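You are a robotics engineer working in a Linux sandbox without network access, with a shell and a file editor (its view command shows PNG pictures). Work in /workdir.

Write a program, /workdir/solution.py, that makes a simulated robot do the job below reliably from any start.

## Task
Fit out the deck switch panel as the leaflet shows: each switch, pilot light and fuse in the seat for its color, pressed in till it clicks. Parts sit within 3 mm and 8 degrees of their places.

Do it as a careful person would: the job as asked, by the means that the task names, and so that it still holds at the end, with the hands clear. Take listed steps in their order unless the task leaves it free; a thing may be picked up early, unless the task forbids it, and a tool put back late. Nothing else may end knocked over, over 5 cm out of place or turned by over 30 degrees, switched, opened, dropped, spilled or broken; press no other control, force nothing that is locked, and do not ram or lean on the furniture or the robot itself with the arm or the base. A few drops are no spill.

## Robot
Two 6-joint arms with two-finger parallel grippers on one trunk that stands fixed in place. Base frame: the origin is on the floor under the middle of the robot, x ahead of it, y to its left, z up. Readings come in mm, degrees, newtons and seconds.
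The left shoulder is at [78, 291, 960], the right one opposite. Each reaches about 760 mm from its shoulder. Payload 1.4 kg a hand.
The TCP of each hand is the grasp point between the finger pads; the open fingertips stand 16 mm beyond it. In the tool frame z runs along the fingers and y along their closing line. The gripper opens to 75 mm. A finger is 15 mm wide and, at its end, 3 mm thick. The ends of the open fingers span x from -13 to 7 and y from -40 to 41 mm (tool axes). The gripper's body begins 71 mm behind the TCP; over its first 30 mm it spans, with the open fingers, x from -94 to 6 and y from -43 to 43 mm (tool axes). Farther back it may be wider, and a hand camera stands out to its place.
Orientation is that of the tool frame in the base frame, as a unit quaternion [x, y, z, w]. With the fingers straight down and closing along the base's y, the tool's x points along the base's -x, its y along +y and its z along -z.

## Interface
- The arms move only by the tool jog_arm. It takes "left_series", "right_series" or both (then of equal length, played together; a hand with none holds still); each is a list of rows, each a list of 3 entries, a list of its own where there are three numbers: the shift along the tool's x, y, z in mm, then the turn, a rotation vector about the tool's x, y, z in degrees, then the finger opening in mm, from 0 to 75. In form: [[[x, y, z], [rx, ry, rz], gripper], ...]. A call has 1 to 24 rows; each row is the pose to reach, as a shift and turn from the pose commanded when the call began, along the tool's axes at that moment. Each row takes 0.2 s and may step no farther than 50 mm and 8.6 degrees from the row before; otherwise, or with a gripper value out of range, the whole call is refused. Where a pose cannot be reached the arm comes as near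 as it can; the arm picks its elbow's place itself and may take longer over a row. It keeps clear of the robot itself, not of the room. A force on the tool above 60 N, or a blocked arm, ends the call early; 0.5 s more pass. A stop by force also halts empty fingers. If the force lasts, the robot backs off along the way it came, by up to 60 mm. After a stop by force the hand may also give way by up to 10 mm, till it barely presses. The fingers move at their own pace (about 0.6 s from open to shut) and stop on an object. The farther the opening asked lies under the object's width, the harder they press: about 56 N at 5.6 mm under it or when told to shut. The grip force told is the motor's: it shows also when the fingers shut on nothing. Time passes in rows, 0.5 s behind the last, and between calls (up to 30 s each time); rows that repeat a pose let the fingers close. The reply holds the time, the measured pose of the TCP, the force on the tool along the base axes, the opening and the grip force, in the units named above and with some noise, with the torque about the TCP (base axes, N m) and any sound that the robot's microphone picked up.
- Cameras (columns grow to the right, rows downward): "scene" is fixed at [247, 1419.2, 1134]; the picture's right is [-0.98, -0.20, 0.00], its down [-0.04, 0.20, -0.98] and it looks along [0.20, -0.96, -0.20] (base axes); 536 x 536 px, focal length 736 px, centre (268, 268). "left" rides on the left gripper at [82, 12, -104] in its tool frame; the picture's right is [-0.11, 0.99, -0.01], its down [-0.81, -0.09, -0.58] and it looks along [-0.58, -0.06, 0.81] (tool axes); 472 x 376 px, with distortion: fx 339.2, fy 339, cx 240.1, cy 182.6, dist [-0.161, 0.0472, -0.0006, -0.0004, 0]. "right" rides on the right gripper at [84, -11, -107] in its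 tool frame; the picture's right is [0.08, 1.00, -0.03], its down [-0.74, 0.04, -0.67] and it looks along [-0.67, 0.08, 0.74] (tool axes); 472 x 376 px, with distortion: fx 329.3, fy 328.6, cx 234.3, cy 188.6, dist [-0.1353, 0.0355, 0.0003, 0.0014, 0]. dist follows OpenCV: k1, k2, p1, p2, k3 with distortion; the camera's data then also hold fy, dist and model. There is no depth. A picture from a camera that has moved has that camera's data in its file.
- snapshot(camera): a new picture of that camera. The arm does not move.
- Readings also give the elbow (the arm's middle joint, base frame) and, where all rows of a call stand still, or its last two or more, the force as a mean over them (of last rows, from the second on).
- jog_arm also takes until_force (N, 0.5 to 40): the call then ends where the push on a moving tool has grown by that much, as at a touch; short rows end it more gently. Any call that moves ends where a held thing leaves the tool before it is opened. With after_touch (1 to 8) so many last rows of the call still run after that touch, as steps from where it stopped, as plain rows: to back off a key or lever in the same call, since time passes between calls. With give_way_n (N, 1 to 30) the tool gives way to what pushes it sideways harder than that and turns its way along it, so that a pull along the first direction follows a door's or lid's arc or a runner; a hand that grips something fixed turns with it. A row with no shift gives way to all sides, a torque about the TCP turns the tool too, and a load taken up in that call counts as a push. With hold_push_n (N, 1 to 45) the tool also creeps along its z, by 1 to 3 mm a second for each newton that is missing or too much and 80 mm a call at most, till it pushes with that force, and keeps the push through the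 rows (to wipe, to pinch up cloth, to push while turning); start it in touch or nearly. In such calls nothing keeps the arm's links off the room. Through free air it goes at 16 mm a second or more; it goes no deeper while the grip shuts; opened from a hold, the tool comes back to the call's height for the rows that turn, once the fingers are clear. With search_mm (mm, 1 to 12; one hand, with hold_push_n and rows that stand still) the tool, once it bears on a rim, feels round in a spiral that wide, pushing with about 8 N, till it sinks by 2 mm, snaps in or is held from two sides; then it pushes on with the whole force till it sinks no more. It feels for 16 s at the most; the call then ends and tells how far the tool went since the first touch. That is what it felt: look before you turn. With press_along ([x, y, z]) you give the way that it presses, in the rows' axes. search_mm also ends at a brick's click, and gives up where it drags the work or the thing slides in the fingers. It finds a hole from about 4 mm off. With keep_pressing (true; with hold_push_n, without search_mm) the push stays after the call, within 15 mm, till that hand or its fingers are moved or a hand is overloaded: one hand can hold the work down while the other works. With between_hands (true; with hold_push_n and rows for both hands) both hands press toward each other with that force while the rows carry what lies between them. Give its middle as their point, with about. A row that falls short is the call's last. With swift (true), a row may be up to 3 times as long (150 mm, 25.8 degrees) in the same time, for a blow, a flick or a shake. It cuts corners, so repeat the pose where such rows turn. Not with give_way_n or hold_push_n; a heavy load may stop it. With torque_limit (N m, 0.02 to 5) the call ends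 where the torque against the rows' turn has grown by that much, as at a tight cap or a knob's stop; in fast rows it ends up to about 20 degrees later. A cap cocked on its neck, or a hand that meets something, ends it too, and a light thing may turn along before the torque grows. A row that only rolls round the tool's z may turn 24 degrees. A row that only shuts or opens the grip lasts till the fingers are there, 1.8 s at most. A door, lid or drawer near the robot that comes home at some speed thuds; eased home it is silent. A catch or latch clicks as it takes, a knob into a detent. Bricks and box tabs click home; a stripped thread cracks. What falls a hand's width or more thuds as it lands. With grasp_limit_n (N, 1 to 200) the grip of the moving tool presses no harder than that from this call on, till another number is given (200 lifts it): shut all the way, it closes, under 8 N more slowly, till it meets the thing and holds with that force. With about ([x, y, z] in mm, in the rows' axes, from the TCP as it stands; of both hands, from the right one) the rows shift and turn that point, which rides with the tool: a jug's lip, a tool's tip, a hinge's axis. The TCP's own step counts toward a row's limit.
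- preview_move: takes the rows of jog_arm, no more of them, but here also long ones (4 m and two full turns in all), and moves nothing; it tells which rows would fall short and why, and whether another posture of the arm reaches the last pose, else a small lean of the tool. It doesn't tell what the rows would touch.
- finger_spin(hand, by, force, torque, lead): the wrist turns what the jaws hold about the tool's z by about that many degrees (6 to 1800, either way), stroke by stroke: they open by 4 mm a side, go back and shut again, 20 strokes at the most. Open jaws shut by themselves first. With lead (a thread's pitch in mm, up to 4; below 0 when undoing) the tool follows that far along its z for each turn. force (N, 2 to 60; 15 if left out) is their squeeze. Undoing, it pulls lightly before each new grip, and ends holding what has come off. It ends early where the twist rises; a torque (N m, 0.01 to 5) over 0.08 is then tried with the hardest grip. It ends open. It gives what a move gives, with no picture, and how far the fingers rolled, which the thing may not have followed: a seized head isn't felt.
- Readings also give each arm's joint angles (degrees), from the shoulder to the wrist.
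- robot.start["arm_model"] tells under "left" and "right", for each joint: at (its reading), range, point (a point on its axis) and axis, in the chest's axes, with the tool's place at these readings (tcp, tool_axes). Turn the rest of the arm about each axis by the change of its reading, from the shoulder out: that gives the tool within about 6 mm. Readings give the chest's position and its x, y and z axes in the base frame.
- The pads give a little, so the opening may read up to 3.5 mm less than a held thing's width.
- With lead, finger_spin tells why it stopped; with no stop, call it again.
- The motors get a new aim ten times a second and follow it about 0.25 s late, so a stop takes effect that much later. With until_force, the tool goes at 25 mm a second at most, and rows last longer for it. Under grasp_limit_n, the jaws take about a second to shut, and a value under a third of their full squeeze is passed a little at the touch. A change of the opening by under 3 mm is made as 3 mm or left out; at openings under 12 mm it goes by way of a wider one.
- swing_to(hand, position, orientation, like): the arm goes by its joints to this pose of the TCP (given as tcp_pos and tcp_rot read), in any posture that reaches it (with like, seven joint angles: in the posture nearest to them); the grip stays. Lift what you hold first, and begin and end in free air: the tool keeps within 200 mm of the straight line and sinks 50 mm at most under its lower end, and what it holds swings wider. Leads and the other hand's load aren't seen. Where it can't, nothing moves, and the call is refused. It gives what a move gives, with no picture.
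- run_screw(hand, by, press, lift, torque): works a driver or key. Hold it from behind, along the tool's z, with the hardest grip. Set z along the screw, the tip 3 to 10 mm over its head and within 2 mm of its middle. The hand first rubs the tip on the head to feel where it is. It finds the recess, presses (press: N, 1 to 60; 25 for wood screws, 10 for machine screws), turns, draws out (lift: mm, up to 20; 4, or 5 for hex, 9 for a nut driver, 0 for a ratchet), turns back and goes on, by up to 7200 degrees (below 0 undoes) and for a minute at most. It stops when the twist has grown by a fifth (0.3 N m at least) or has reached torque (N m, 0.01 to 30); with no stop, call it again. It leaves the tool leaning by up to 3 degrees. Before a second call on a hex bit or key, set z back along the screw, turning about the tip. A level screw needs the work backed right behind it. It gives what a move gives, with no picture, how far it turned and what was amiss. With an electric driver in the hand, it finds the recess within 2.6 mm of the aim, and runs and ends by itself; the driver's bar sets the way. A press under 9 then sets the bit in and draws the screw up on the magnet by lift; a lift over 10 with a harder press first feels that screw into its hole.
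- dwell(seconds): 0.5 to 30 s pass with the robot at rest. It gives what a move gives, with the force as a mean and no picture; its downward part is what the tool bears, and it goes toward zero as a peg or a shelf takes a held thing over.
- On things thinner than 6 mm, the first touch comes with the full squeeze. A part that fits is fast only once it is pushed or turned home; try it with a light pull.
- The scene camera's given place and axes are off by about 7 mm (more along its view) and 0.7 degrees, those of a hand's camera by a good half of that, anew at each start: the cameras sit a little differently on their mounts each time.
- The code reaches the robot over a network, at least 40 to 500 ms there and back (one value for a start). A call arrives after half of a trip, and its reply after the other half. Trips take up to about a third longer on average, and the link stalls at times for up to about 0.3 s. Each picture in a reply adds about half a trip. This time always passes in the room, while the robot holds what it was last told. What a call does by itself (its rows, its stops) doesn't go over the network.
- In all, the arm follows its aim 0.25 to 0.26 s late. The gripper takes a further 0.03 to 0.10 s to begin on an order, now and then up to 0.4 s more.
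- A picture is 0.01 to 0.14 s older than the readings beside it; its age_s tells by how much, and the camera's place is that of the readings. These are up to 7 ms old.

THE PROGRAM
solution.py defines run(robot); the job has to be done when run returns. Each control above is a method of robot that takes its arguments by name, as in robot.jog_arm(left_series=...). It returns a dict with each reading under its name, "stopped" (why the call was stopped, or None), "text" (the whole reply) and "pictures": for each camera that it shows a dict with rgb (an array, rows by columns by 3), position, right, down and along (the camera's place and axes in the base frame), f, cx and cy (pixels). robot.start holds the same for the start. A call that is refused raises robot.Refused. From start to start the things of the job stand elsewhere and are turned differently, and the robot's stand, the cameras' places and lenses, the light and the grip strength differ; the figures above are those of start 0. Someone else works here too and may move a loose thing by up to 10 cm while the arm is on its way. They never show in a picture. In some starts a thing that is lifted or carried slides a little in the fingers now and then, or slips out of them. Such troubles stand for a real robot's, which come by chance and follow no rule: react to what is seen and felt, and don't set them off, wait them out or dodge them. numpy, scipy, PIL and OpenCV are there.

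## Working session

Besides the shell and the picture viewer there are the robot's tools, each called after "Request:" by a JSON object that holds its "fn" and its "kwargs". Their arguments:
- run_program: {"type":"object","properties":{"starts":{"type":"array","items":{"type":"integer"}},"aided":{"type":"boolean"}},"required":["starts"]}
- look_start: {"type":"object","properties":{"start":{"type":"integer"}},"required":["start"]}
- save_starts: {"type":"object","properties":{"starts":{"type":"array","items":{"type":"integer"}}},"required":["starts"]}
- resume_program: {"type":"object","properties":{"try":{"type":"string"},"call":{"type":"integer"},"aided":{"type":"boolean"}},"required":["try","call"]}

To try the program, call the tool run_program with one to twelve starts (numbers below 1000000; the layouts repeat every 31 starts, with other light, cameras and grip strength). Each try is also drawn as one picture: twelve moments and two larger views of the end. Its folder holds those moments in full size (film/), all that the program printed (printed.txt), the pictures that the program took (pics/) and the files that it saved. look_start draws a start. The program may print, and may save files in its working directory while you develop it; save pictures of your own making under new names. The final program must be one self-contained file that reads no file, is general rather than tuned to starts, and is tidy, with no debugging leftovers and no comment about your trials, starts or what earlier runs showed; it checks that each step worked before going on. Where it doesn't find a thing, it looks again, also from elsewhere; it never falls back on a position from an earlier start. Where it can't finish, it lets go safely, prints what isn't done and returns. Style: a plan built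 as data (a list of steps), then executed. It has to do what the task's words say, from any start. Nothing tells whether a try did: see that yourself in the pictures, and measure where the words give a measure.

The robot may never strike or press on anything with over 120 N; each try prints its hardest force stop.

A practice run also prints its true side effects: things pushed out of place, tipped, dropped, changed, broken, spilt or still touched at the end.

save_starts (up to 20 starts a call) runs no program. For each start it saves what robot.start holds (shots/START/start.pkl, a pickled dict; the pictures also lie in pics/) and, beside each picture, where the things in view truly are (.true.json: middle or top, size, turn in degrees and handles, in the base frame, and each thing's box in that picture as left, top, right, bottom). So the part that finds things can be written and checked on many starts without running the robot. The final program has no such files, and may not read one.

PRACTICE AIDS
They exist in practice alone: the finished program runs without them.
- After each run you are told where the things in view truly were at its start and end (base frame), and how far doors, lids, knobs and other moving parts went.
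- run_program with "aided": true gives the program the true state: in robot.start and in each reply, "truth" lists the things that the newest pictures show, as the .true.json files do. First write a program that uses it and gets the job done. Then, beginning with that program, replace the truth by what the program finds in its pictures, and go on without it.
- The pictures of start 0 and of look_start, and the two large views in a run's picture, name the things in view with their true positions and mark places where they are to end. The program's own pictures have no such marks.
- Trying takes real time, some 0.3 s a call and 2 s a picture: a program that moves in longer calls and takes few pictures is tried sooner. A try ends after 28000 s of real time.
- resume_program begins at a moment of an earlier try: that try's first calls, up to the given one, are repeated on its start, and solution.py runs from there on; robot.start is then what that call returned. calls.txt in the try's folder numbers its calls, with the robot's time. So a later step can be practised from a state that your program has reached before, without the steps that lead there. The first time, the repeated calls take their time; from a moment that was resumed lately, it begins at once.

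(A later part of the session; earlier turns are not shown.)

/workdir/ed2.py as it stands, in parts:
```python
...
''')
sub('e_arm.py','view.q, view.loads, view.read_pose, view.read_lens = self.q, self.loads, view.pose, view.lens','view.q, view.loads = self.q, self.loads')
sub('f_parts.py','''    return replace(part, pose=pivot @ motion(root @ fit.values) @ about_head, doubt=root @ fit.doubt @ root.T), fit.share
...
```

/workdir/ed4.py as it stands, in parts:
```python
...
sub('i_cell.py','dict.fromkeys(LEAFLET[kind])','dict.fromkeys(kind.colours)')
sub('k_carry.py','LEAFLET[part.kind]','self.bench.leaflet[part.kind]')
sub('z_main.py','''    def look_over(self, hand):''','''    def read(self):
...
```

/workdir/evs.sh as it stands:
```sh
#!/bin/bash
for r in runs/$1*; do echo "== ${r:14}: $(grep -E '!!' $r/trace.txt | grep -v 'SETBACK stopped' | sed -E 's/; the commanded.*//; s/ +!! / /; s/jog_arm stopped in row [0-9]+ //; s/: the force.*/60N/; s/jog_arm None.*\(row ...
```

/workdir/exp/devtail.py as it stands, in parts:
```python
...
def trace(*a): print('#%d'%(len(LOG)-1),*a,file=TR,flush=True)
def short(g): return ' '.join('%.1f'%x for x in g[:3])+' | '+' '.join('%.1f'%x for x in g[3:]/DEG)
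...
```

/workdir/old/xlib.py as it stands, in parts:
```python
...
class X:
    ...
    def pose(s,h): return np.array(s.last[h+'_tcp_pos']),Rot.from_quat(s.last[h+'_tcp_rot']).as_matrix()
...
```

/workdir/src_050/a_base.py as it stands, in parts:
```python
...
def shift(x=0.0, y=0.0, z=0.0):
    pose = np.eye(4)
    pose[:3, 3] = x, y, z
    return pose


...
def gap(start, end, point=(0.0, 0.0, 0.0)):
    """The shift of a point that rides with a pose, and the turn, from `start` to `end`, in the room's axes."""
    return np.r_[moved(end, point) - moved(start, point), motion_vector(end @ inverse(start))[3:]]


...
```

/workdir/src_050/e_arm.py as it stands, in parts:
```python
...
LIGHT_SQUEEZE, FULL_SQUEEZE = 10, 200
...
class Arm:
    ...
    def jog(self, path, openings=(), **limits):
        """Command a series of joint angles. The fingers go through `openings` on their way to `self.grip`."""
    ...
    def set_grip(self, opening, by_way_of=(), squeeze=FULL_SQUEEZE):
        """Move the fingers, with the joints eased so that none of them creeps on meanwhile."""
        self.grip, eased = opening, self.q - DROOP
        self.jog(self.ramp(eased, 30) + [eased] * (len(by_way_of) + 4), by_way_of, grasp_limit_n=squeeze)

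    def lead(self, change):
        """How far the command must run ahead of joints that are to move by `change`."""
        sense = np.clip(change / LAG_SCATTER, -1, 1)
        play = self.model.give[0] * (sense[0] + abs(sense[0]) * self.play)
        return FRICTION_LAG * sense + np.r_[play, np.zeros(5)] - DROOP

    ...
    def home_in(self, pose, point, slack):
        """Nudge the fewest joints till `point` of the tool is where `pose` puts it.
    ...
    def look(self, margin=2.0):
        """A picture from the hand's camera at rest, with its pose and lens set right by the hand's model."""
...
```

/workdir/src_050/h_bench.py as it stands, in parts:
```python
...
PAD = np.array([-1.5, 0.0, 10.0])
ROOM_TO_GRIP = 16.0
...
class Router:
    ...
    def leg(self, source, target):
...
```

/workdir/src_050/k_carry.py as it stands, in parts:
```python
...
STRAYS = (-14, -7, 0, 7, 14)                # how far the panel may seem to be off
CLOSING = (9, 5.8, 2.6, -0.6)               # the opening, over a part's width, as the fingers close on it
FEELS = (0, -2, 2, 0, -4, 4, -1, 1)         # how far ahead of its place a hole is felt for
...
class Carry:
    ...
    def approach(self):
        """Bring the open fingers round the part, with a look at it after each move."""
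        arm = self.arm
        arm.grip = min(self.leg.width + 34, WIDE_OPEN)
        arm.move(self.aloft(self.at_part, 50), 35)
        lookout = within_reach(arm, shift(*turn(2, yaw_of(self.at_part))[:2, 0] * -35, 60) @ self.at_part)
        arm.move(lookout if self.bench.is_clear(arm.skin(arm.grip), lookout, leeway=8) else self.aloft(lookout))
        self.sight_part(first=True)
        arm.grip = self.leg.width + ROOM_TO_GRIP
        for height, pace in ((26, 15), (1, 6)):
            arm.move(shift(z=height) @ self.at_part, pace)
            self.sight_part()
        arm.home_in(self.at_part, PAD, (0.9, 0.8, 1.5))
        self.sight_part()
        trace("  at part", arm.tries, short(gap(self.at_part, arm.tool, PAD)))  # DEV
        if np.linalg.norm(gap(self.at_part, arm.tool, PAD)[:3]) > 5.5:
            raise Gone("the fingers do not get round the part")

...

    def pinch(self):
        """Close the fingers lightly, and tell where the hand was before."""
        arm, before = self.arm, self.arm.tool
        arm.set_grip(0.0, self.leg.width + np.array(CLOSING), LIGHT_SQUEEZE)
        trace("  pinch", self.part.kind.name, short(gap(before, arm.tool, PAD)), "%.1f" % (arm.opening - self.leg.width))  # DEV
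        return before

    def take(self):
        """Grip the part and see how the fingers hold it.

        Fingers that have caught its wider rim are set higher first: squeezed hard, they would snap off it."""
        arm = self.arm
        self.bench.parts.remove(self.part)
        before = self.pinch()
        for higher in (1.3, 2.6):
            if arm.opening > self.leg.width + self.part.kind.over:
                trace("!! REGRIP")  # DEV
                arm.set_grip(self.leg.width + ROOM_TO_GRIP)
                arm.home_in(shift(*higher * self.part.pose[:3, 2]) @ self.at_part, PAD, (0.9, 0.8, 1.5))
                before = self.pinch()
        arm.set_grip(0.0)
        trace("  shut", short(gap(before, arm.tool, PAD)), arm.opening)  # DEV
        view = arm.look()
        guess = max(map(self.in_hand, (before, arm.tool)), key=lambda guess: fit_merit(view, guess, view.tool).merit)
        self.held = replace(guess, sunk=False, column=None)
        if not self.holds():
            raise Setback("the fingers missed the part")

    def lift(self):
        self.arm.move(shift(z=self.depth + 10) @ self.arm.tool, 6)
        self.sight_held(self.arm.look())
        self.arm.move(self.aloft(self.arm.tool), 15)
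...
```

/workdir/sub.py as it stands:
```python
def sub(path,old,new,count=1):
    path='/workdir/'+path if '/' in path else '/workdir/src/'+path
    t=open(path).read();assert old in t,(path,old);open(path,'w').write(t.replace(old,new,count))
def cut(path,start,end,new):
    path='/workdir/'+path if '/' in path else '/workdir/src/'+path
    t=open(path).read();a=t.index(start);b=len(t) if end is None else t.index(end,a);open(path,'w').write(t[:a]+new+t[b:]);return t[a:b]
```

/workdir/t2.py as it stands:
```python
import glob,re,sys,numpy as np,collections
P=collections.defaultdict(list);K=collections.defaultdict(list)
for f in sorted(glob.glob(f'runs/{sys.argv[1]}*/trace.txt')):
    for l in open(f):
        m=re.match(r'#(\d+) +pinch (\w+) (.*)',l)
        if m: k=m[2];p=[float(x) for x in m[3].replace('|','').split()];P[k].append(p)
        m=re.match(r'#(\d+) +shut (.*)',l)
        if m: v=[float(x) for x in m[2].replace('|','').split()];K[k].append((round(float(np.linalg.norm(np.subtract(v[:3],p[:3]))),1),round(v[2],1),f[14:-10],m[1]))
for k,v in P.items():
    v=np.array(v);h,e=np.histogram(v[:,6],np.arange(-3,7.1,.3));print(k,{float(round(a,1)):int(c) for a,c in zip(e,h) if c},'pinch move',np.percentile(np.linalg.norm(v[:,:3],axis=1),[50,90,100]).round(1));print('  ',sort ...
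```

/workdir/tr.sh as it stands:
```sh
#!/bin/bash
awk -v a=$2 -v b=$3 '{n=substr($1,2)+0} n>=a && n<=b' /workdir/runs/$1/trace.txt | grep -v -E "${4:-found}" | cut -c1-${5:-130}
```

```bash
cd /workdir && cat > t.py <<'E'
from sub import *
sub('e_arm.py','''    def lead(self, change):''','''    def clench(self):
        self.jog([self.command] * 4, grasp_limit_n=FULL_SQUEEZE)

    def lead(self, change):''')
cut('k_carry.py','    def pinch(self):','        view = arm.look()\n        guess = max(map','''    def pinch(self):
        """Close the fingers lightly on the part, and tell where the hand was before.

        They are set anew if the hand has drifted up, and higher if they have caught the part's wider rim:
        squeezed hard, they would snap off it."""
        arm, kind, width = self.arm, self.part.kind, self.leg.width
        axis, higher = self.part.pose[:3, 2], 0.0
        for tries in range(4):
            aim = shift(*higher * axis) @ self.at_part
            if tries:
                trace("!! REGRIP %.1f" % higher)  # DEV
                arm.set_grip(width + ROOM_TO_GRIP)
                arm.home_in(aim, PAD, GRIP_SLACK)
            before = arm.tool
            arm.set_grip(0.0, width + np.array(CLOSING), LIGHT_SQUEEZE)
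            drift = gap(aim, arm.tool, PAD)[:3]
            trace("  pinch", kind.name, short(gap(before, arm.tool, PAD)), "%.1f" % (arm.opening - width))  # DEV
            if arm.opening > width + kind.over:
                higher = min(higher + max(drift @ axis + 1.5, 0), 2.6)
            elif drift[2] < 0.28 * (kind.top - kind.tips):
                break
        return before

    def take(self):
        """Grip the part and see how the fingers hold it."""
        arm = self.arm
        self.bench.parts.remove(self.part)
        before = self.pinch()
        arm.clench()
        trace("  shut", short(gap(before, arm.tool, PAD)), arm.opening)  # DEV
''')
sub('k_carry.py','arm.home_in(self.at_part, PAD, (0.9, 0.8, 1.5))','arm.home_in(self.at_part, PAD, GRIP_SLACK)')
sub('k_carry.py','''CLOSING = (9''','''GRIP_SLACK = (0.9, 0.8, 1.5)                # how near the open fingers are brought to their grasp
CLOSING = (9''')
E
python t.py && python build.py
```

```text
2318 lines
```

Request:
{"fn": "run_program", "kwargs": {"starts": [188,173,184,202,203,204,205,206,207,208,209,210]}}

```text
start 188: the program ran to its end; ended at 2134 s after 1070 calls; force stops 0; side effects: none; picture: runs/051_start188/film.png
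truly, at the start (base frame, mm): rocker switch middle [415.0, 288.0, 762.0], turned -64.0 degrees; pilot light middle [456.0, -217.0, 764.0], turned 17.0 degrees; fuse middle [574.0, -133.0, 768.0], turned 96.0 degrees; rocker switch middle [340.0, 400.0, 762.0], turned 132.0 degrees; pilot light middle [402.0, -223.0, 764.0], turned -10.0 degrees; fuse middle [521.0, -138.0, 768.0], turned -84.0 degrees; rocker switch middle [499.0, 516.0, 762.0], turned 62.0 degrees; pilot light middle [410.0, -295.0, 764.0], turned -64.0 degrees; fuse middle [588.0, -277.0, 768.0], turned 96.0 degrees; rocker switch middle [444.0, 453.0, 762.0], turned -106.0 degrees; pilot light middle [395.0, -150.0, 764.0], turned -97.0 degrees; fuse middle [528.0, -210.0, 768.0], turned 96.0 degrees; rocker switch middle [553.0, 434.0, 762.0], turned -75.0 degrees; pilot light middle [463.0, -290.0, 764.0], turned -125.0 degrees; fuse middle [581.0, -205.0, 768.0], turned -84.0 degrees; rocker switch middle [487.0, 291.0, 762.0], turned -116.0 degrees
truly, at the end (base frame, mm): rocker switch middle [518.0, 167.0, 788.0], turned -85.0 degrees; pilot light middle [558.0, 217.0, 790.0], turned 44.0 degrees; fuse middle [597.0, 220.0, 799.0], turned 95.0 degrees; rocker switch middle [514.0, 213.0, 788.0], turned 95.0 degrees; pilot light middle [562.0, 171.0, 790.0], turned 39.0 degrees; fuse middle [601.0, 174.0, 799.0], turned -85.0 degrees; rocker switch middle [529.0, 31.0, 788.0], turned 95.0 degrees; pilot light middle [566.0, 126.0, 790.0], turned -22.0 degrees; fuse middle [605.0, 129.0, 799.0], turned 95.0 degrees; rocker switch middle [533.0, -14.0, 788.0], turned -85.0 degrees; pilot light middle [570.0, 80.0, 790.0], turned -68.0 degrees; fuse middle [609.0, 83.0, 799.0], turned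 95.0 degrees; rocker switch middle [522.0, 122.0, 788.0], turned -85.0 degrees; pilot light middle [573.0, 35.0, 790.0], turned -100.0 degrees; fuse middle [616.0, -7.0, 799.0], turned -85.0 degrees; rocker switch middle [525.0, 77.0, 788.0], turned -85.0 degrees
real 1995 s cpu 81

start 173: the program ran to its end; ended at 1903 s after 970 calls; force stops 0; side effects: none; picture: runs/051_start173/film.png
truly, at the start (base frame, mm): rocker switch middle [473.0, 264.0, 761.0], turned -83.0 degrees; pilot light middle [382.0, -242.0, 763.0], turned 39.0 degrees; fuse middle [500.0, -402.0, 768.0], turned -94.0 degrees; rocker switch middle [504.0, 434.0, 761.0], turned -116.0 degrees; pilot light middle [370.0, -392.0, 763.0], turned -130.0 degrees; fuse middle [511.0, -252.0, 768.0], turned -94.0 degrees; rocker switch middle [538.0, 376.0, 761.0], turned 101.0 degrees; pilot light middle [376.0, -317.0, 763.0], turned 121.0 degrees; fuse middle [505.0, -327.0, 768.0], turned -96.0 degrees; rocker switch middle [629.0, 418.0, 761.0], turned 65.0 degrees; pilot light middle [436.0, -246.0, 763.0], turned -25.0 degrees; fuse middle [560.0, -331.0, 768.0], turned -94.0 degrees; rocker switch middle [565.0, 295.0, 761.0], turned 77.0 degrees; pilot light middle [425.0, -396.0, 763.0], turned -163.0 degrees; fuse middle [554.0, -406.0, 768.0], turned -94.0 degrees; rocker switch middle [375.0, 211.0, 761.0], turned 58.0 degrees
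truly, at the end (base frame, mm): rocker switch middle [542.0, 162.0, 788.0], turned -94.0 degrees; pilot light middle [588.0, 159.0, 790.0], turned 71.0 degrees; fuse middle [628.0, 156.0, 799.0], turned -94.0 degrees; rocker switch middle [539.0, 115.0, 788.0], turned -94.0 degrees; pilot light middle [576.0, -29.0, 790.0], turned -90.0 degrees; fuse middle [625.0, 110.0, 799.0], turned -94.0 degrees; rocker switch middle [536.0, 68.0, 788.0], turned 86.0 degrees; pilot light middle [582.0, 65.0, 790.0], turned 172.0 degrees; fuse middle [622.0, 62.0, 799.0], turned -94.0 degrees; rocker switch middle [527.0, -73.0, 788.0], turned 87.0 degrees; pilot light middle [573.0, -76.0, 790.0], turned -12.0 degrees; fuse middle [619.0, 15.0, 799.0], turned -94.0 degrees; rocker switch middle [530.0, -26.0, 788.0], turned 86.0 degrees; pilot light middle [585.0, 112.0, 790.0], turned -118.0 degrees; fuse middle [616.0, -32.0, 799.0], turned -94.0 degrees; rocker switch middle [533.0, 21.0, 788.0], turned 87.0 degrees
real 1772 s cpu 72

start 184: the program ran to its end; ended at 2027 s after 1031 calls; force stops 0; side effects: none; picture: runs/051_start184/film.png
truly, at the start (base frame, mm): rocker switch middle [522.0, 371.0, 755.0], turned 50.0 degrees; fuse middle [617.0, -226.0, 762.0], turned -81.0 degrees; rocker switch middle [455.0, 446.0, 755.0], turned -99.0 degrees; fuse middle [605.0, -147.0, 762.0], turned -82.0 degrees; rocker switch middle [387.0, 464.0, 755.0], turned -70.0 degrees; pilot light middle [410.0, -178.0, 757.0], turned 161.0 degrees; fuse middle [547.0, -156.0, 762.0], turned 99.0 degrees; rocker switch middle [640.0, 360.0, 755.0], turned 78.0 degrees; pilot light middle [422.0, -257.0, 757.0], turned -6.0 degrees; fuse middle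 [572.0, -314.0, 762.0], turned 99.0 degrees; rocker switch middle [374.0, 354.0, 755.0], turned -78.0 degrees; pilot light middle [480.0, -248.0, 757.0], turned -174.0 degrees; fuse middle [559.0, -235.0, 762.0], turned 99.0 degrees; rocker switch middle [592.0, 430.0, 755.0], turned -131.0 degrees; pilot light middle [468.0, -169.0, 757.0], turned 22.0 degrees; fuse middle [630.0, -305.0, 762.0], turned 99.0 degrees
truly, at the end (base frame, mm): rocker switch middle [515.0, 193.0, 784.0], turned 94.0 degrees; pilot light middle [567.0, 146.0, 785.0], turned 95.0 degrees; fuse middle [603.0, 249.0, 796.0], turned -86.0 degrees; rocker switch middle [511.0, 243.0, 784.0], turned -87.0 degrees; pilot light middle [573.0, 46.0, 785.0], turned -130.0 degrees; fuse middle [606.0, 199.0, 795.0], turned -86.0 degrees; rocker switch middle [524.0, 43.0, 784.0], turned -87.0 degrees; pilot light middle [560.0, 246.0, 785.0], turned -129.0 degrees; fuse middle [609.0, 149.0, 795.0], turned 94.0 degrees; rocker switch middle [521.0, 93.0, 784.0], turned 94.0 degrees; pilot light middle [576.0, -4.0, 785.0], turned 27.0 degrees; fuse middle [612.0, 99.0, 795.0], turned 94.0 degrees; rocker switch middle [518.0, 143.0, 784.0], turned -86.0 degrees; pilot light middle [564.0, 196.0, 785.0], turned -133.0 degrees; fuse middle [615.0, 48.0, 795.0], turned 94.0 degrees; rocker switch middle [527.0, -7.0, 784.0], turned -86.0 degrees
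real 1908 s cpu 76

start 202: the program ran to its end; ended at 1803 s after 1010 calls; force stops 0; side effects: none; picture: runs/051_start202/film.png
truly, at the start (base frame, mm): rocker switch middle [583.0, 462.0, 762.0], turned -153.0 degrees; pilot light middle [379.0, -384.0, 764.0], turned 174.0 degrees; fuse middle [516.0, -387.0, 768.0], turned -88.0 degrees; rocker switch middle [525.0, 371.0, 762.0], turned 122.0 degrees; pilot light middle [381.0, -305.0, 764.0], turned 71.0 degrees; fuse middle [578.0, -232.0, 768.0], turned -88.0 degrees; rocker switch middle [492.0, 282.0, 762.0], turned 88.0 degrees; pilot light middle [437.0, -385.0, 764.0], turned 64.0 degrees; fuse middle [518.0, -309.0, 768.0], turned -92.0 degrees; rocker switch middle [597.0, 358.0, 762.0], turned -130.0 degrees; pilot light middle [441.0, -228.0, 764.0], turned 6.0 degrees; fuse middle [575.0, -310.0, 768.0], turned -92.0 degrees; rocker switch middle [420.0, 460.0, 762.0], turned -121.0 degrees; pilot light middle [439.0, -307.0, 764.0], turned 160.0 degrees; fuse middle [520.0, -230.0, 768.0], turned 88.0 degrees; rocker switch middle [598.0, 303.0, 762.0], turned -102.0 degrees
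truly, at the end (base frame, mm): rocker switch middle [533.0, 106.0, 790.0], turned 84.0 degrees; pilot light middle [586.0, 150.0, 792.0], turned -132.0 degrees; fuse middle [628.0, 145.0, 801.0], turned -96.0 degrees; rocker switch middle [538.0, 155.0, 790.0], turned 84.0 degrees; pilot light middle [566.0, -46.0, 792.0], turned 94.0 degrees; fuse middle [623.0, 96.0, 801.0], turned -96.0 degrees; rocker switch middle [528.0, 57.0, 790.0], turned 84.0 degrees; pilot light middle [576.0, 52.0, 792.0], turned 126.0 degrees; fuse middle [618.0, 46.0, 803.0], turned -96.0 degrees; rocker switch middle [512.0, -90.0, 790.0], turned -96.0 degrees; pilot light middle [560.0, -95.0, 792.0], turned 14.0 degrees; fuse middle [613.0, -2.0, 801.0], turned -96.0 degrees; rocker switch middle [518.0, -41.0, 790.0], turned -96.0 degrees; pilot light middle [581.0, 101.0, 792.0], turned -161.0 degrees; fuse middle [607.0, -51.0, 801.0], turned 84.0 degrees; rocker switch middle [523.0, 8.0, 790.0], turned -96.0 degrees
real 1745 s cpu 83

start 203: the program ran to its end; ended at 2109 s after 1000 calls; force stops 0; side effects: none; picture: runs/051_start203/film.png
truly, at the start (base frame, mm): rocker switch middle [461.0, 361.0, 755.0], turned 83.0 degrees; pilot light middle [489.0, -291.0, 757.0], turned 98.0 degrees; fuse middle [523.0, -198.0, 761.0], turned 115.0 degrees; rocker switch middle [448.0, 455.0, 755.0], turned -127.0 degrees; pilot light middle [472.0, -376.0, 757.0], turned 77.0 degrees; fuse middle [570.0, -176.0, 761.0], turned 115.0 degrees; rocker switch middle [493.0, 258.0, 755.0], turned -107.0 degrees; pilot light middle [442.0, -312.0, 757.0], turned 143.0 degrees; fuse middle [599.0, -240.0, 761.0], turned 115.0 degrees; rocker switch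 middle [613.0, 336.0, 755.0], turned 49.0 degrees; pilot light middle [518.0, -354.0, 757.0], turned -155.0 degrees; fuse middle [553.0, -261.0, 761.0], turned 112.0 degrees; rocker switch middle [571.0, 407.0, 755.0], turned -116.0 degrees; pilot light middle [460.0, -227.0, 757.0], turned 69.0 degrees; fuse middle [582.0, -325.0, 761.0], turned 116.0 degrees; rocker switch middle [372.0, 411.0, 755.0], turned -76.0 degrees
truly, at the end (base frame, mm): rocker switch middle [510.0, 179.0, 780.0], turned 91.0 degrees; pilot light middle [555.0, 92.0, 781.0], turned 145.0 degrees; fuse middle [591.0, 181.0, 790.0], turned 91.0 degrees; rocker switch middle [511.0, 135.0, 780.0], turned -89.0 degrees; pilot light middle [557.0, 4.0, 781.0], turned 113.0 degrees; fuse middle [591.0, 137.0, 790.0], turned 91.0 degrees; rocker switch middle [512.0, 91.0, 780.0], turned -89.0 degrees; pilot light middle [553.0, 180.0, 781.0], turned -166.0 degrees; fuse middle [592.0, 93.0, 790.0], turned 91.0 degrees; rocker switch middle [515.0, -40.0, 780.0], turned 91.0 degrees; pilot light middle [558.0, -40.0, 781.0], turned -132.0 degrees; fuse middle [593.0, 49.0, 790.0], turned 91.0 degrees; rocker switch middle [514.0, 4.0, 780.0], turned -89.0 degrees; pilot light middle [554.0, 136.0, 781.0], turned 103.0 degrees; fuse middle [594.0, 5.0, 790.0], turned 91.0 degrees; rocker switch middle [513.0, 48.0, 780.0], turned -89.0 degrees
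real 1982 s cpu 70

start 204: the program ran to its end; ended at 1793 s after 997 calls; force stops 0; side effects: none; picture: runs/051_start204/film.png
truly, at the start (base frame, mm): rocker switch middle [473.0, 264.0, 761.0], turned -83.0 degrees; pilot light middle [382.0, -242.0, 763.0], turned 39.0 degrees; fuse middle [500.0, -402.0, 768.0], turned -94.0 degrees; rocker switch middle [504.0, 434.0, 761.0], turned -116.0 degrees; pilot light middle [370.0, -392.0, 763.0], turned -130.0 degrees; fuse middle [511.0, -252.0, 768.0], turned -94.0 degrees; rocker switch middle [538.0, 376.0, 761.0], turned 101.0 degrees; pilot light middle [376.0, -317.0, 763.0], turned 121.0 degrees; fuse middle [505.0, -327.0, 768.0], turned -96.0 degrees; rocker switch middle [629.0, 418.0, 761.0], turned 65.0 degrees; pilot light middle [436.0, -246.0, 763.0], turned -25.0 degrees; fuse middle [560.0, -331.0, 768.0], turned -94.0 degrees; rocker switch middle [565.0, 295.0, 761.0], turned 77.0 degrees; pilot light middle [425.0, -396.0, 763.0], turned -163.0 degrees; fuse middle [554.0, -406.0, 768.0], turned -94.0 degrees; rocker switch middle [375.0, 211.0, 761.0], turned 58.0 degrees
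truly, at the end (base frame, mm): rocker switch middle [542.0, 162.0, 788.0], turned -94.0 degrees; pilot light middle [588.0, 159.0, 790.0], turned 71.0 degrees; fuse middle [628.0, 157.0, 799.0], turned -94.0 degrees; rocker switch middle [539.0, 115.0, 788.0], turned -94.0 degrees; pilot light middle [576.0, -29.0, 790.0], turned -90.0 degrees; fuse middle [625.0, 110.0, 799.0], turned -94.0 degrees; rocker switch middle [536.0, 68.0, 788.0], turned 86.0 degrees; pilot light middle [582.0, 65.0, 790.0], turned -173.0 degrees; fuse middle [622.0, 63.0, 799.0], turned -94.0 degrees; rocker switch middle [527.0, -73.0, 788.0], turned 86.0 degrees; pilot light middle [573.0, -76.0, 790.0], turned -3.0 degrees; fuse middle [619.0, 16.0, 799.0], turned -94.0 degrees; rocker switch middle [530.0, -26.0, 788.0], turned 86.0 degrees; pilot light middle [585.0, 112.0, 790.0], turned -106.0 degrees; fuse middle [616.0, -31.0, 799.0], turned -94.0 degrees; rocker switch middle [533.0, 21.0, 788.0], turned 86.0 degrees
real 1756 s cpu 74

start 205: the program ran to its end; ended at 1706 s after 978 calls; force stops 0; side effects: none; picture: runs/051_start205/film.png
truly, at the start (base frame, mm): rocker switch middle [699.0, 345.0, 754.0], turned 120.0 degrees; fuse middle [615.0, -345.0, 761.0], turned 109.0 degrees; rocker switch middle [406.0, 255.0, 754.0], turned -49.0 degrees; pilot light middle [444.0, -247.0, 757.0], turned 144.0 degrees; fuse middle [563.0, -363.0, 761.0], turned -71.0 degrees; rocker switch middle [691.0, 238.0, 754.0], turned 60.0 degrees; pilot light middle [442.0, -406.0, 757.0], turned -54.0 degrees; fuse middle [590.0, -275.0, 761.0], turned -71.0 degrees; rocker switch middle [523.0, 252.0, 754.0], turned 122.0 degrees; pilot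 light middle [493.0, -388.0, 757.0], turned 102.0 degrees; fuse middle [514.0, -223.0, 761.0], turned -71.0 degrees; rocker switch middle [417.0, 429.0, 754.0], turned 108.0 degrees; pilot light middle [393.0, -265.0, 757.0], turned 136.0 degrees; fuse middle [539.0, -293.0, 761.0], turned 109.0 degrees; rocker switch middle [610.0, 366.0, 754.0], turned -116.0 degrees; pilot light middle [469.0, -318.0, 757.0], turned -53.0 degrees
truly, at the end (base frame, mm): rocker switch middle [539.0, 113.0, 781.0], turned 87.0 degrees; pilot light middle [587.0, 157.0, 783.0], turned -124.0 degrees; fuse middle [627.0, 155.0, 792.0], turned 87.0 degrees; rocker switch middle [542.0, 160.0, 781.0], turned -93.0 degrees; pilot light middle [577.0, -29.0, 783.0], turned 180.0 degrees; fuse middle [624.0, 108.0, 792.0], turned -93.0 degrees; rocker switch middle [531.0, -27.0, 781.0], turned 87.0 degrees; pilot light middle [582.0, 64.0, 783.0], turned -10.0 degrees; fuse middle [622.0, 61.0, 792.0], turned -93.0 degrees; rocker switch middle [534.0, 20.0, 781.0], turned 87.0 degrees; pilot light middle [574.0, -76.0, 783.0], turned 144.0 degrees; fuse middle [619.0, 16.0, 792.0], turned -93.0 degrees; rocker switch middle [537.0, 67.0, 781.0], turned 87.0 degrees; pilot light middle [585.0, 111.0, 783.0], turned 168.0 degrees; fuse middle [614.0, -78.0, 792.0], turned 87.0 degrees; rocker switch middle [529.0, -73.0, 781.0], turned -93.0 degrees
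real 1674 s cpu 80

start 206: the program ran to its end; ended at 1676 s after 955 calls; force stops 0; side effects: none; picture: runs/051_start206/film.png
truly, at the start (base frame, mm): rocker switch middle [386.0, 331.0, 764.0], turned -82.0 degrees; pilot light middle [465.0, -282.0, 766.0], turned -165.0 degrees; fuse middle [538.0, -281.0, 771.0], turned 91.0 degrees; rocker switch middle [519.0, 520.0, 764.0], turned -100.0 degrees; pilot light middle [409.0, -210.0, 766.0], turned 171.0 degrees; fuse middle [536.0, -207.0, 771.0], turned -89.0 degrees; rocker switch middle [594.0, 443.0, 764.0], turned -59.0 degrees; pilot light middle [408.0, -137.0, 766.0], turned 63.0 degrees; fuse middle [588.0, -133.0, 771.0], turned -89.0 degrees; rocker switch middle [566.0, 377.0, 764.0], turned 84.0 degrees; pilot light middle [461.0, -136.0, 766.0], turned 119.0 degrees; fuse middle [534.0, -134.0, 771.0], turned 88.0 degrees; rocker switch middle [436.0, 493.0, 764.0], turned -140.0 degrees; pilot light middle [411.0, -284.0, 766.0], turned 115.0 degrees; fuse middle [590.0, -206.0, 771.0], turned -89.0 degrees; rocker switch middle [479.0, 400.0, 764.0], turned 106.0 degrees
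truly, at the end (base frame, mm): rocker switch middle [516.0, 224.0, 791.0], turned -87.0 degrees; pilot light middle [565.0, 135.0, 792.0], turned -127.0 degrees; fuse middle [600.0, 228.0, 801.0], turned 93.0 degrees; rocker switch middle [518.0, 178.0, 791.0], turned -87.0 degrees; pilot light middle [563.0, 180.0, 792.0], turned -152.0 degrees; fuse middle [602.0, 182.0, 801.0], turned -87.0 degrees; rocker switch middle [520.0, 133.0, 791.0], turned -87.0 degrees; pilot light middle [561.0, 226.0, 792.0], turned 100.0 degrees; fuse middle [604.0, 137.0, 801.0], turned -87.0 degrees; rocker switch middle [526.0, -5.0, 791.0], turned 93.0 degrees; pilot light middle [567.0, 89.0, 792.0], turned 139.0 degrees; fuse middle [606.0, 91.0, 801.0], turned 93.0 degrees; rocker switch middle [524.0, 41.0, 791.0], turned 93.0 degrees; pilot light middle [569.0, 43.0, 792.0], turned 135.0 degrees; fuse middle [610.0, -1.0, 801.0], turned -87.0 degrees; rocker switch middle [522.0, 87.0, 791.0], turned 93.0 degrees
real 1595 s cpu 69

start 207: the program ran to its end; ended at 1751 s after 949 calls; force stops 0; side effects: none; picture: runs/051_start207/film.png
truly, at the start (base frame, mm): rocker switch middle [478.0, 243.0, 764.0], turned 89.0 degrees; pilot light middle [395.0, -366.0, 766.0], turned 155.0 degrees; fuse middle [586.0, -382.0, 771.0], turned -95.0 degrees; rocker switch middle [580.0, 395.0, 764.0], turned 114.0 degrees; pilot light middle [452.0, -371.0, 766.0], turned -119.0 degrees; fuse middle [529.0, -377.0, 771.0], turned 85.0 degrees; rocker switch middle [574.0, 275.0, 764.0], turned -84.0 degrees; pilot light middle [465.0, -216.0, 766.0], turned -36.0 degrees; fuse middle [535.0, -300.0, 771.0], turned 85.0 degrees; rocker switch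 middle [651.0, 331.0, 764.0], turned 81.0 degrees; pilot light middle [401.0, -289.0, 766.0], turned 70.0 degrees; fuse middle [542.0, -223.0, 771.0], turned 85.0 degrees; rocker switch middle [463.0, 315.0, 764.0], turned -89.0 degrees; pilot light middle [458.0, -294.0, 766.0], turned -172.0 degrees; fuse middle [592.0, -305.0, 771.0], turned 85.0 degrees; rocker switch middle [388.0, 349.0, 764.0], turned 114.0 degrees
truly, at the end (base frame, mm): pilot light middle [561.0, 56.0, 794.0], turned -150.0 degrees; fuse middle [612.0, 148.0, 803.0], turned -95.0 degrees; pilot light middle [552.0, -41.0, 794.0], turned -72.0 degrees; fuse middle [607.0, 100.0, 803.0], turned 85.0 degrees; rocker switch middle [504.0, -37.0, 792.0], turned -95.0 degrees; pilot light middle [570.0, 152.0, 794.0], turned -10.0 degrees; fuse middle [602.0, 52.0, 803.0], turned 85.0 degrees; rocker switch middle [500.0, -85.0, 792.0], turned 85.0 degrees; pilot light middle [556.0, 7.0, 794.0], turned 83.0 degrees; fuse middle [598.0, 3.0, 803.0], turned 85.0 degrees; rocker switch middle [514.0, 60.0, 792.0], turned -96.0 degrees; fuse middle [593.0, -45.0, 803.0], turned 85.0 degrees; rocker switch middle [509.0, 12.0, 792.0], turned 84.0 degrees; pilot light middle [547.0, -90.0, 794.0], turned -112.0 degrees; fuse middle [588.0, -93.0, 803.0], turned -95.0 degrees; parts block middle [497.0, -297.0, 756.0], turned -95.0 degrees
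real 1718 s cpu 69

start 208: the program ran to its end; ended at 2169 s after 1040 calls; force stops 0; side effects: none; picture: runs/051_start208/film.png
truly, at the start (base frame, mm): rocker switch middle [348.0, 197.0, 754.0], turned 97.0 degrees; pilot light middle [443.0, -253.0, 756.0], turned 88.0 degrees; fuse middle [630.0, -260.0, 760.0], turned 92.0 degrees; rocker switch middle [343.0, 389.0, 754.0], turned -108.0 degrees; pilot light middle [441.0, -328.0, 756.0], turned -122.0 degrees; fuse middle [632.0, -184.0, 760.0], turned 88.0 degrees; rocker switch middle [571.0, 373.0, 754.0], turned 82.0 degrees; pilot light middle [446.0, -177.0, 756.0], turned 30.0 degrees; fuse middle [572.0, -333.0, 760.0], turned 84.0 degrees; rocker switch middle [642.0, 475.0, 754.0], turned -87.0 degrees; pilot light middle [496.0, -330.0, 756.0], turned -82.0 degrees; fuse middle [627.0, -335.0, 760.0], turned 88.0 degrees; rocker switch middle [336.0, 260.0, 754.0], turned -80.0 degrees; pilot light middle [501.0, -179.0, 756.0], turned -80.0 degrees; fuse middle [577.0, -182.0, 760.0], turned 88.0 degrees; rocker switch middle [482.0, 352.0, 754.0], turned -46.0 degrees
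truly, at the end (base frame, mm): rocker switch middle [499.0, 178.0, 781.0], turned 90.0 degrees; pilot light middle [546.0, 84.0, 783.0], turned 109.0 degrees; fuse middle [586.0, 179.0, 792.0], turned 90.0 degrees; rocker switch middle [499.0, 131.0, 781.0], turned -90.0 degrees; pilot light middle [547.0, -11.0, 783.0], turned -91.0 degrees; fuse middle [586.0, 131.0, 792.0], turned 90.0 degrees; rocker switch middle [500.0, -11.0, 781.0], turned 90.0 degrees; pilot light middle [545.0, 178.0, 783.0], turned 48.0 degrees; fuse middle [586.0, 84.0, 792.0], turned 90.0 degrees; rocker switch middle [501.0, -59.0, 781.0], turned -90.0 degrees; pilot light middle [546.0, 36.0, 783.0], turned -42.0 degrees; fuse middle [587.0, 37.0, 792.0], turned 90.0 degrees; rocker switch middle [500.0, 83.0, 781.0], turned -90.0 degrees; pilot light middle [546.0, 131.0, 783.0], turned -41.0 degrees; fuse middle [587.0, -58.0, 792.0], turned 90.0 degrees; rocker switch middle [500.0, 36.0, 781.0], turned -89.0 degrees
real 2003 s cpu 105

start 209: the program ran to its end; ended at 1604 s after 891 calls; force stops 0; side effects: none; picture: runs/051_start209/film.png
truly, at the start (base frame, mm): rocker switch middle [530.0, 443.0, 759.0], turned 89.0 degrees; pilot light middle [445.0, -366.0, 761.0], turned 59.0 degrees; fuse middle [536.0, -192.0, 765.0], turned 103.0 degrees; rocker switch middle [530.0, 368.0, 759.0], turned -68.0 degrees; pilot light middle [411.0, -222.0, 761.0], turned 92.0 degrees; fuse middle [483.0, -205.0, 765.0], turned 100.0 degrees; rocker switch middle [651.0, 333.0, 759.0], turned 76.0 degrees; pilot light middle [375.0, -307.0, 761.0], turned -89.0 degrees; fuse middle [500.0, -277.0, 765.0], turned 103.0 degrees; rocker switch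 middle [460.0, 233.0, 759.0], turned -105.0 degrees; pilot light middle [392.0, -379.0, 761.0], turned 135.0 degrees; fuse middle [553.0, -264.0, 765.0], turned 103.0 degrees; rocker switch middle [678.0, 252.0, 759.0], turned -106.0 degrees; pilot light middle [358.0, -235.0, 761.0], turned 163.0 degrees; fuse middle [517.0, -349.0, 765.0], turned -77.0 degrees; rocker switch middle [442.0, 361.0, 759.0], turned -104.0 degrees
truly, at the end (base frame, mm): rocker switch middle [525.0, 117.0, 786.0], turned 86.0 degrees; pilot light middle [567.0, 68.0, 787.0], turned 126.0 degrees; fuse middle [613.0, 158.0, 797.0], turned 86.0 degrees; rocker switch middle [528.0, 164.0, 786.0], turned -94.0 degrees; pilot light middle [561.0, -25.0, 787.0], turned 104.0 degrees; fuse middle [610.0, 112.0, 797.0], turned 86.0 degrees; rocker switch middle [522.0, 71.0, 786.0], turned 86.0 degrees; pilot light middle [573.0, 161.0, 787.0], turned -45.0 degrees; fuse middle [607.0, 65.0, 797.0], turned 86.0 degrees; rocker switch middle [519.0, 24.0, 786.0], turned -94.0 degrees; pilot light middle [564.0, 21.0, 787.0], turned 176.0 degrees; fuse middle [604.0, 19.0, 797.0], turned 86.0 degrees; rocker switch middle [516.0, -22.0, 786.0], turned -94.0 degrees; pilot light middle [570.0, 114.0, 787.0], turned -153.0 degrees; fuse middle [601.0, -27.0, 797.0], turned -94.0 degrees; rocker switch middle [513.0, -69.0, 786.0], turned -94.0 degrees
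real 1544 s cpu 67

start 210: the program ran to its end; ended at 1784 s after 973 calls; force stops 0; side effects: none; picture: runs/051_start210/film.png
truly, at the start (base frame, mm): rocker switch middle [529.0, 440.0, 749.0], turned -51.0 degrees; pilot light middle [556.0, -243.0, 752.0], turned -120.0 degrees; fuse middle [698.0, -314.0, 756.0], turned -87.0 degrees; rocker switch middle [574.0, 378.0, 749.0], turned -110.0 degrees; pilot light middle [498.0, -246.0, 752.0], turned -153.0 degrees; fuse middle [635.0, -238.0, 756.0], turned 93.0 degrees; rocker switch middle [349.0, 448.0, 749.0], turned -128.0 degrees; pilot light middle [503.0, -325.0, 752.0], turned 118.0 degrees; fuse middle [640.0, -317.0, 756.0], turned 93.0 degrees; rocker switch middle [337.0, 389.0, 749.0], turned -104.0 degrees; pilot light middle [552.0, -164.0, 752.0], turned -89.0 degrees; fuse middle [631.0, -159.0, 756.0], turned 93.0 degrees; rocker switch middle [328.0, 329.0, 749.0], turned -69.0 degrees; pilot light middle [494.0, -167.0, 752.0], turned -111.0 degrees; fuse middle [693.0, -235.0, 756.0], turned 93.0 degrees; rocker switch middle [531.0, 539.0, 749.0], turned -119.0 degrees
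truly, at the end (base frame, mm): rocker switch middle [484.0, 259.0, 778.0], turned -85.0 degrees; pilot light middle [540.0, 165.0, 780.0], turned -62.0 degrees; fuse middle [574.0, 267.0, 790.0], turned -85.0 degrees; rocker switch middle [488.0, 210.0, 778.0], turned -85.0 degrees; pilot light middle [548.0, 66.0, 780.0], turned -118.0 degrees; fuse middle [578.0, 218.0, 789.0], turned 95.0 degrees; rocker switch middle [500.0, 62.0, 778.0], turned 95.0 degrees; pilot light middle [532.0, 264.0, 780.0], turned 167.0 degrees; fuse middle [582.0, 168.0, 789.0], turned 95.0 degrees; rocker switch middle [496.0, 111.0, 778.0], turned -85.0 degrees; pilot light middle [553.0, 17.0, 780.0], turned -61.0 degrees; fuse middle [586.0, 119.0, 789.0], turned 95.0 degrees; rocker switch middle [492.0, 161.0, 778.0], turned -85.0 degrees; pilot light middle [536.0, 214.0, 780.0], turned -76.0 degrees; fuse middle [590.0, 70.0, 790.0], turned 95.0 degrees; rocker switch middle [504.0, 12.0, 778.0], turned 95.0 degrees
real 1694 s cpu 72
```

```bash
cd /workdir && cp -r src src_051 && ./evs.sh 051 42 14; python t2.py 051; grep -l "not done" runs/051*/printed.txt
```

```text
== 173: #529 REGRIP 1.9|#564 REGRIP 0.4|#717 REGRIP 1.1|
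== 184: #527 REGRIP 0.8|#575 REGRIP 0.4|#587 REGRIP 0.4|#830 the part is not where it was|
== 188: #645 the arm cannot press so hard in this |#688 (left hand): the held thing left the |#759 REGRIP 1.9|#802 REGRIP 0.9|
== 202: #567 RIM|#598 REGRIP 1.0|#794 the part is not where it was|
== 203: #483 REGRIP 0.6|#516 the arm cannot press so hard in this |#558 REGRIP 0.7|#588 the arm cannot press so hard in this |#629 REGRIP 0.9|#941 RIM|
== 204: #649 REGRIP 1.4|
== 205: #764 the part is not where it was|#785 REGRIP 0.0|
== 206: #362 REGRIP 0.0|#561 REGRIP 0.8|#606 REGRIP 2.1|#615 REGRIP 2.1|#624 REGRIP 2.1|#799 the part is not where it was|
== 207: 
== 208: #764 (left hand): the held thing left the |#852 the part is not where it was|#912 (left hand): the held thing left the |
== 209: #578 REGRIP 1.2|#768 REGRIP 0.0|
== 210: 
fuse {-0.3: 29, -0.0: 80, 0.3: 5} pinch move [0.6 2.2 5. ]
   [(1.4, 2.4, '206', '185'), (1.9, -3.0, '173', '271'), (2.2, 0.5, '203', '336'), (2.4, 3.1, '206', '256')]
light {-1.2: 18, -0.9: 58, -0.6: 6, 0.3: 5, 0.6: 4, 0.9: 4, 1.2: 2} pinch move [0.8 1.9 4.5]
   [(0.7, 2.9, '210', '555'), (0.9, 1.1, '208', '553'), (1.0, 1.1, '188', '534'), (3.0, 3.9, '205', '557')]
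switch {-0.9: 1, -0.6: 22, -0.3: 37, -0.0: 14, 0.3: 1, 4.5: 1, 4.8: 1} pinch move [0.6 1.3 2.6]
   [(0.4, 1.0, '207', '922'), (0.5, -0.0, '173', '942'), (0.5, 0.6, '205', '912'), (1.0, 0.2, '210', '818')]
```

```bash
cd /workdir && grep -n -E "fuse [34] " runs/051_start202/trace.txt | cut -c1-130; awk '/ fuse 3 /{p=1} / fuse 4 /{p=0} p' runs/051_start202/trace.txt | grep -E "held|hover|down|push|stroke|!!" | tail -12 | cut -c1-130; echo; ./tr.sh 051_start203 470 625 'found|panel|part |pinch|shut|at part|hover' 120; grep -c "cannot press" runs/04[0-6]*/trace.txt runs/03[5-9]*/trace.txt | grep -v ':0'
```

```text
92:#279 orange fuse 3 [ 515.6 -306.9  771.3] [-0. -0. 90.] r w30 lean34 seat5 > l w30 lean46 seat3 c15
110:#311 orange fuse 3 [605.4 -49.6 804.8] [ 0.  0. 90.] l w30 lean46 seat3 c9
133:#348 green fuse 4 [ 573.4 -308.8  771.2] [ 0. -0. 90.] r w30 lean42 seat4 c8
#306    push 3 (0.0, 4) -0.9 -0.5 0.3 | -0.2 0.1 0.0 [0.8 0.9 2.9] False
#307    push 3 (0.0, 4) -0.7 -0.4 0.5 | -0.1 0.1 0.0 [1.3 0.3 4.8] False
#308    push 0 (0.0, 0) -0.3 -0.7 1.7 | -0.2 -0.1 -0.1 [0.4 0.2 0.8] False
#329    held 1.89 w 29.9 -0.6 0.2 -3.3 | 0.2 1.2 -0.0
#333    held 1.85 w 29.9 -0.4 0.1 -3.3 | 0.1 1.2 -0.0
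#335    held 1.90 w 29.9 -0.3 0.1 -3.4 | 0.2 1.5 0.0
#340   hover 0 5 0.1 0.3 17.7 | 0.1 0.4 -0.2
#341    down -0.5 0.7 9.4 | -0.2 -0.2 0.2 [-1.8  0.4  1.3]
#342    push 3 (0.0, 5) -1.0 0.6 4.5 | -0.2 -0.2 0.0 [ 0.1 -0.5  3.6] False
#343    push 3 (0.0, 5) -1.0 0.6 4.5 | -0.2 -0.2 0.0 [0.2 0.3 3.7] False
#344    stroke 16 (0.0, 27) -0.9 0.9 -0.6 | -0.1 -0.1 0.1 [ 0.5 -1.1  1.1] True
#345    push 0 (0.0, 0) -0.1 0.8 0.6 | -0.2 -0.3 0.2 [-1.6  1.3  0.4] True

#483 !! REGRIP 0.6
#492    held 1.50 w 12.2 0.9 -0.0 -0.4 | 0.0 0.7 -0.0
#497    held 1.42 w 12.2 0.8 0.7 -0.2 | -0.5 0.6 -0.0
#499    held 1.53 w 12.2 0.8 0.7 -0.3 | -0.6 0.8 -0.0
#506    down 0.5 0.3 11.0 | 0.0 0.1 -0.1 [-0.7 -1.3  3.6]
#507    push 3 (0.0, 6) -0.0 0.2 9.6 | 0.0 0.2 -0.1 [-1.9 -3.3  7.8] False
#508    stroke 7 (0.0, 13) -0.0 -0.3 0.4 | -0.2 0.3 -0.0 [0.3 0.8 5.2] False
#509    push 3 (0.0, 6) -0.0 -0.3 0.2 | -0.2 0.3 0.0 [1.3 0.5 5.6] False
#510    stroke 16 (0.0, 31) -0.1 -0.2 0.1 | -0.1 0.2 -0.0 [0.8 0.9 6.1] False
#511    stroke 22 (0.0, 42) -0.1 -0.4 0.1 | 0.0 -0.0 0.0 [-3.1 -3.5  5.1] False
#512    stroke 28 (0.25, 44) -0.4 -0.8 -0.1 | 0.1 0.0 -0.1 [-3.  -1.7  3.2] False
#513    push 0 (0.0, 0) 0.3 0.1 2.4 | 0.2 -0.1 -0.0 [-2.5 -1.5  0.4] False
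#516 !! SETBACK the arm cannot press so hard in this posture
#516 green light 1 [550.8 180.7 784.6] [ 0.  0. 90.] l w14 lean20 seat1 c4
#534    push 3 (0.0, 3) -0.3 -0.0 0.3 | 0.1 0.3 -0.1 [0.6 0.1 4.2] False
#535    stroke 16 (0.0, 14) -0.4 0.1 0.3 | 0.2 0.1 -0.1 [-1.7  0.9  3.5] False
#536    stroke 22 (0.0, 19) -0.5 0.2 0.2 | 0.2 0.1 -0.2 [ 0.9 -0.5  5.7] False
#537    stroke 28 (0.0, 24) -0.4 0.2 0.1 | 0.2 0.1 -0.2 [0.5 0.  7. ] False
#538    stroke 33 (0.0, 29) -0.3 0.2 0.1 | 0.1 -0.1 -0.2 [-2.  -0.2  4.5] False
#539    stroke 37 (0.0, 32) -0.3 0.5 0.3 | 0.1 -0.1 -0.1 [ 0.3 -1.2  5.6] False
#540    stroke 41 (0.0, 36) -0.3 0.3 -1.0 | 0.1 0.1 0.0 [-3.2  0.5  2.7] True
#541    push 0 (0.0, 0) 0.3 0.2 -0.1 | 0.1 0.0 0.0 [-0.6 -0.2  1.2] True
#544 yellow light 2 [ 456.9 -225.8  759.7] [ 0.  0. 90.] r w14 lean44 seat2 c8
#558 !! REGRIP 0.7
#568    held 1.72 w 12.6 0.7 0.4 -0.7 | 0.2 -0.3 0.0
#573    held 1.42 w 12.6 0.1 0.5 -0.4 | -0.0 0.1 0.0
#575    held 1.55 w 12.6 0.0 0.3 -0.3 | -0.2 0.2 0.0
#577    down 1.4 0.5 5.3 | 0.3 -0.2 -0.1 [-0.6 -1.5  0.3]
#578    push 3 (0.0, 5) 0.8 -0.0 -0.1 | 0.1 -0.0 0.0 [-0.2  0.4  1. ] False
#579    push 3 (0.0, 5) 1.0 0.3 -0.0 | 0.2 -0.1 0.0 [2.5 1.5 4.4] False
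#580    stroke 16 (0.0, 27) 0.5 0.1 -0.6 | 0.0 0.0 0.2 [-2.4 -2.8  1.3] False
#581    stroke 22 (0.0, 37) -0.3 0.9 -0.7 | 0.2 0.0 -0.0 [-2.8 -1.5  1.9] False
#582    stroke 28 (0.1, 43) -0.3 0.8 -0.6 | 0.1 0.1 0.0 [-3.4 -1.8  2.5] False
#583    stroke 33 (0.25, 43) 0.5 1.9 -0.5 | 0.4 -0.2 0.1 [-1.6 -0.8  6.4] False
#584    stroke 37 (0.35, 42) 0.4 1.8 -0.8 | 0.5 -0.3 0.2 [-1.4 -1.4  4.9] False
#585    push 0 (0.0, 0) 0.6 1.9 1.6 | 0.5 -0.4 0.2 [-0.3  0.2 -0.5] False
#588 !! SETBACK the arm cannot press so hard in this posture
#588 yellow light 2 [551.8 136.7 784.6] [ 0.  0. 90.] l w14 lean22 seat2 c5
#606    push 3 (0.0, 3) -0.5 0.2 0.1 | -0.1 0.3 0.1 [ 0.4 -0.3  2.1] False
#607    stroke 16 (0.0, 15) -0.2 0.3 -0.1 | -0.1 0.1 0.0 [-0.5  0.2  6.1] False
#608    stroke 22 (0.0, 20) -0.0 0.8 -0.2 | 0.0 0.4 0.1 [-0.5  0.1  5.9] False
#609    stroke 28 (0.0, 26) 0.1 0.8 -0.1 | -0.1 0.0 0.1 [-1.4  0.6  5.2] False
#610    stroke 33 (0.0, 31) 0.0 0.8 0.2 | -0.1 -0.0 0.1 [0.5 0.5 6.5] False
#611    stroke 37 (0.0, 34) -0.3 0.6 -1.2 | -0.2 0.0 0.1 [ 0.4 -0.7  5.2] True
#612    push 0 (0.0, 0) 0.4 0.7 -0.3 | -0.1 -0.1 0.1 [-1.3 -0.2  0.5] True
#615 green light 3 [ 487.  -290.8  759.4] [-0. -0. 90.] r w14 lean38 seat3 c7
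runs/040_start158/trace.txt:1
runs/043_start158/trace.txt:1
runs/046_start178/trace.txt:1
runs/046_start184/trace.txt:1
runs/046_start186/trace.txt:1
runs/046_start188/trace.txt:1
runs/035_start145/trace.txt:1
runs/037_start150/trace.txt:2
runs/037_start777777/trace.txt:1
runs/039_start181/trace.txt:1
```

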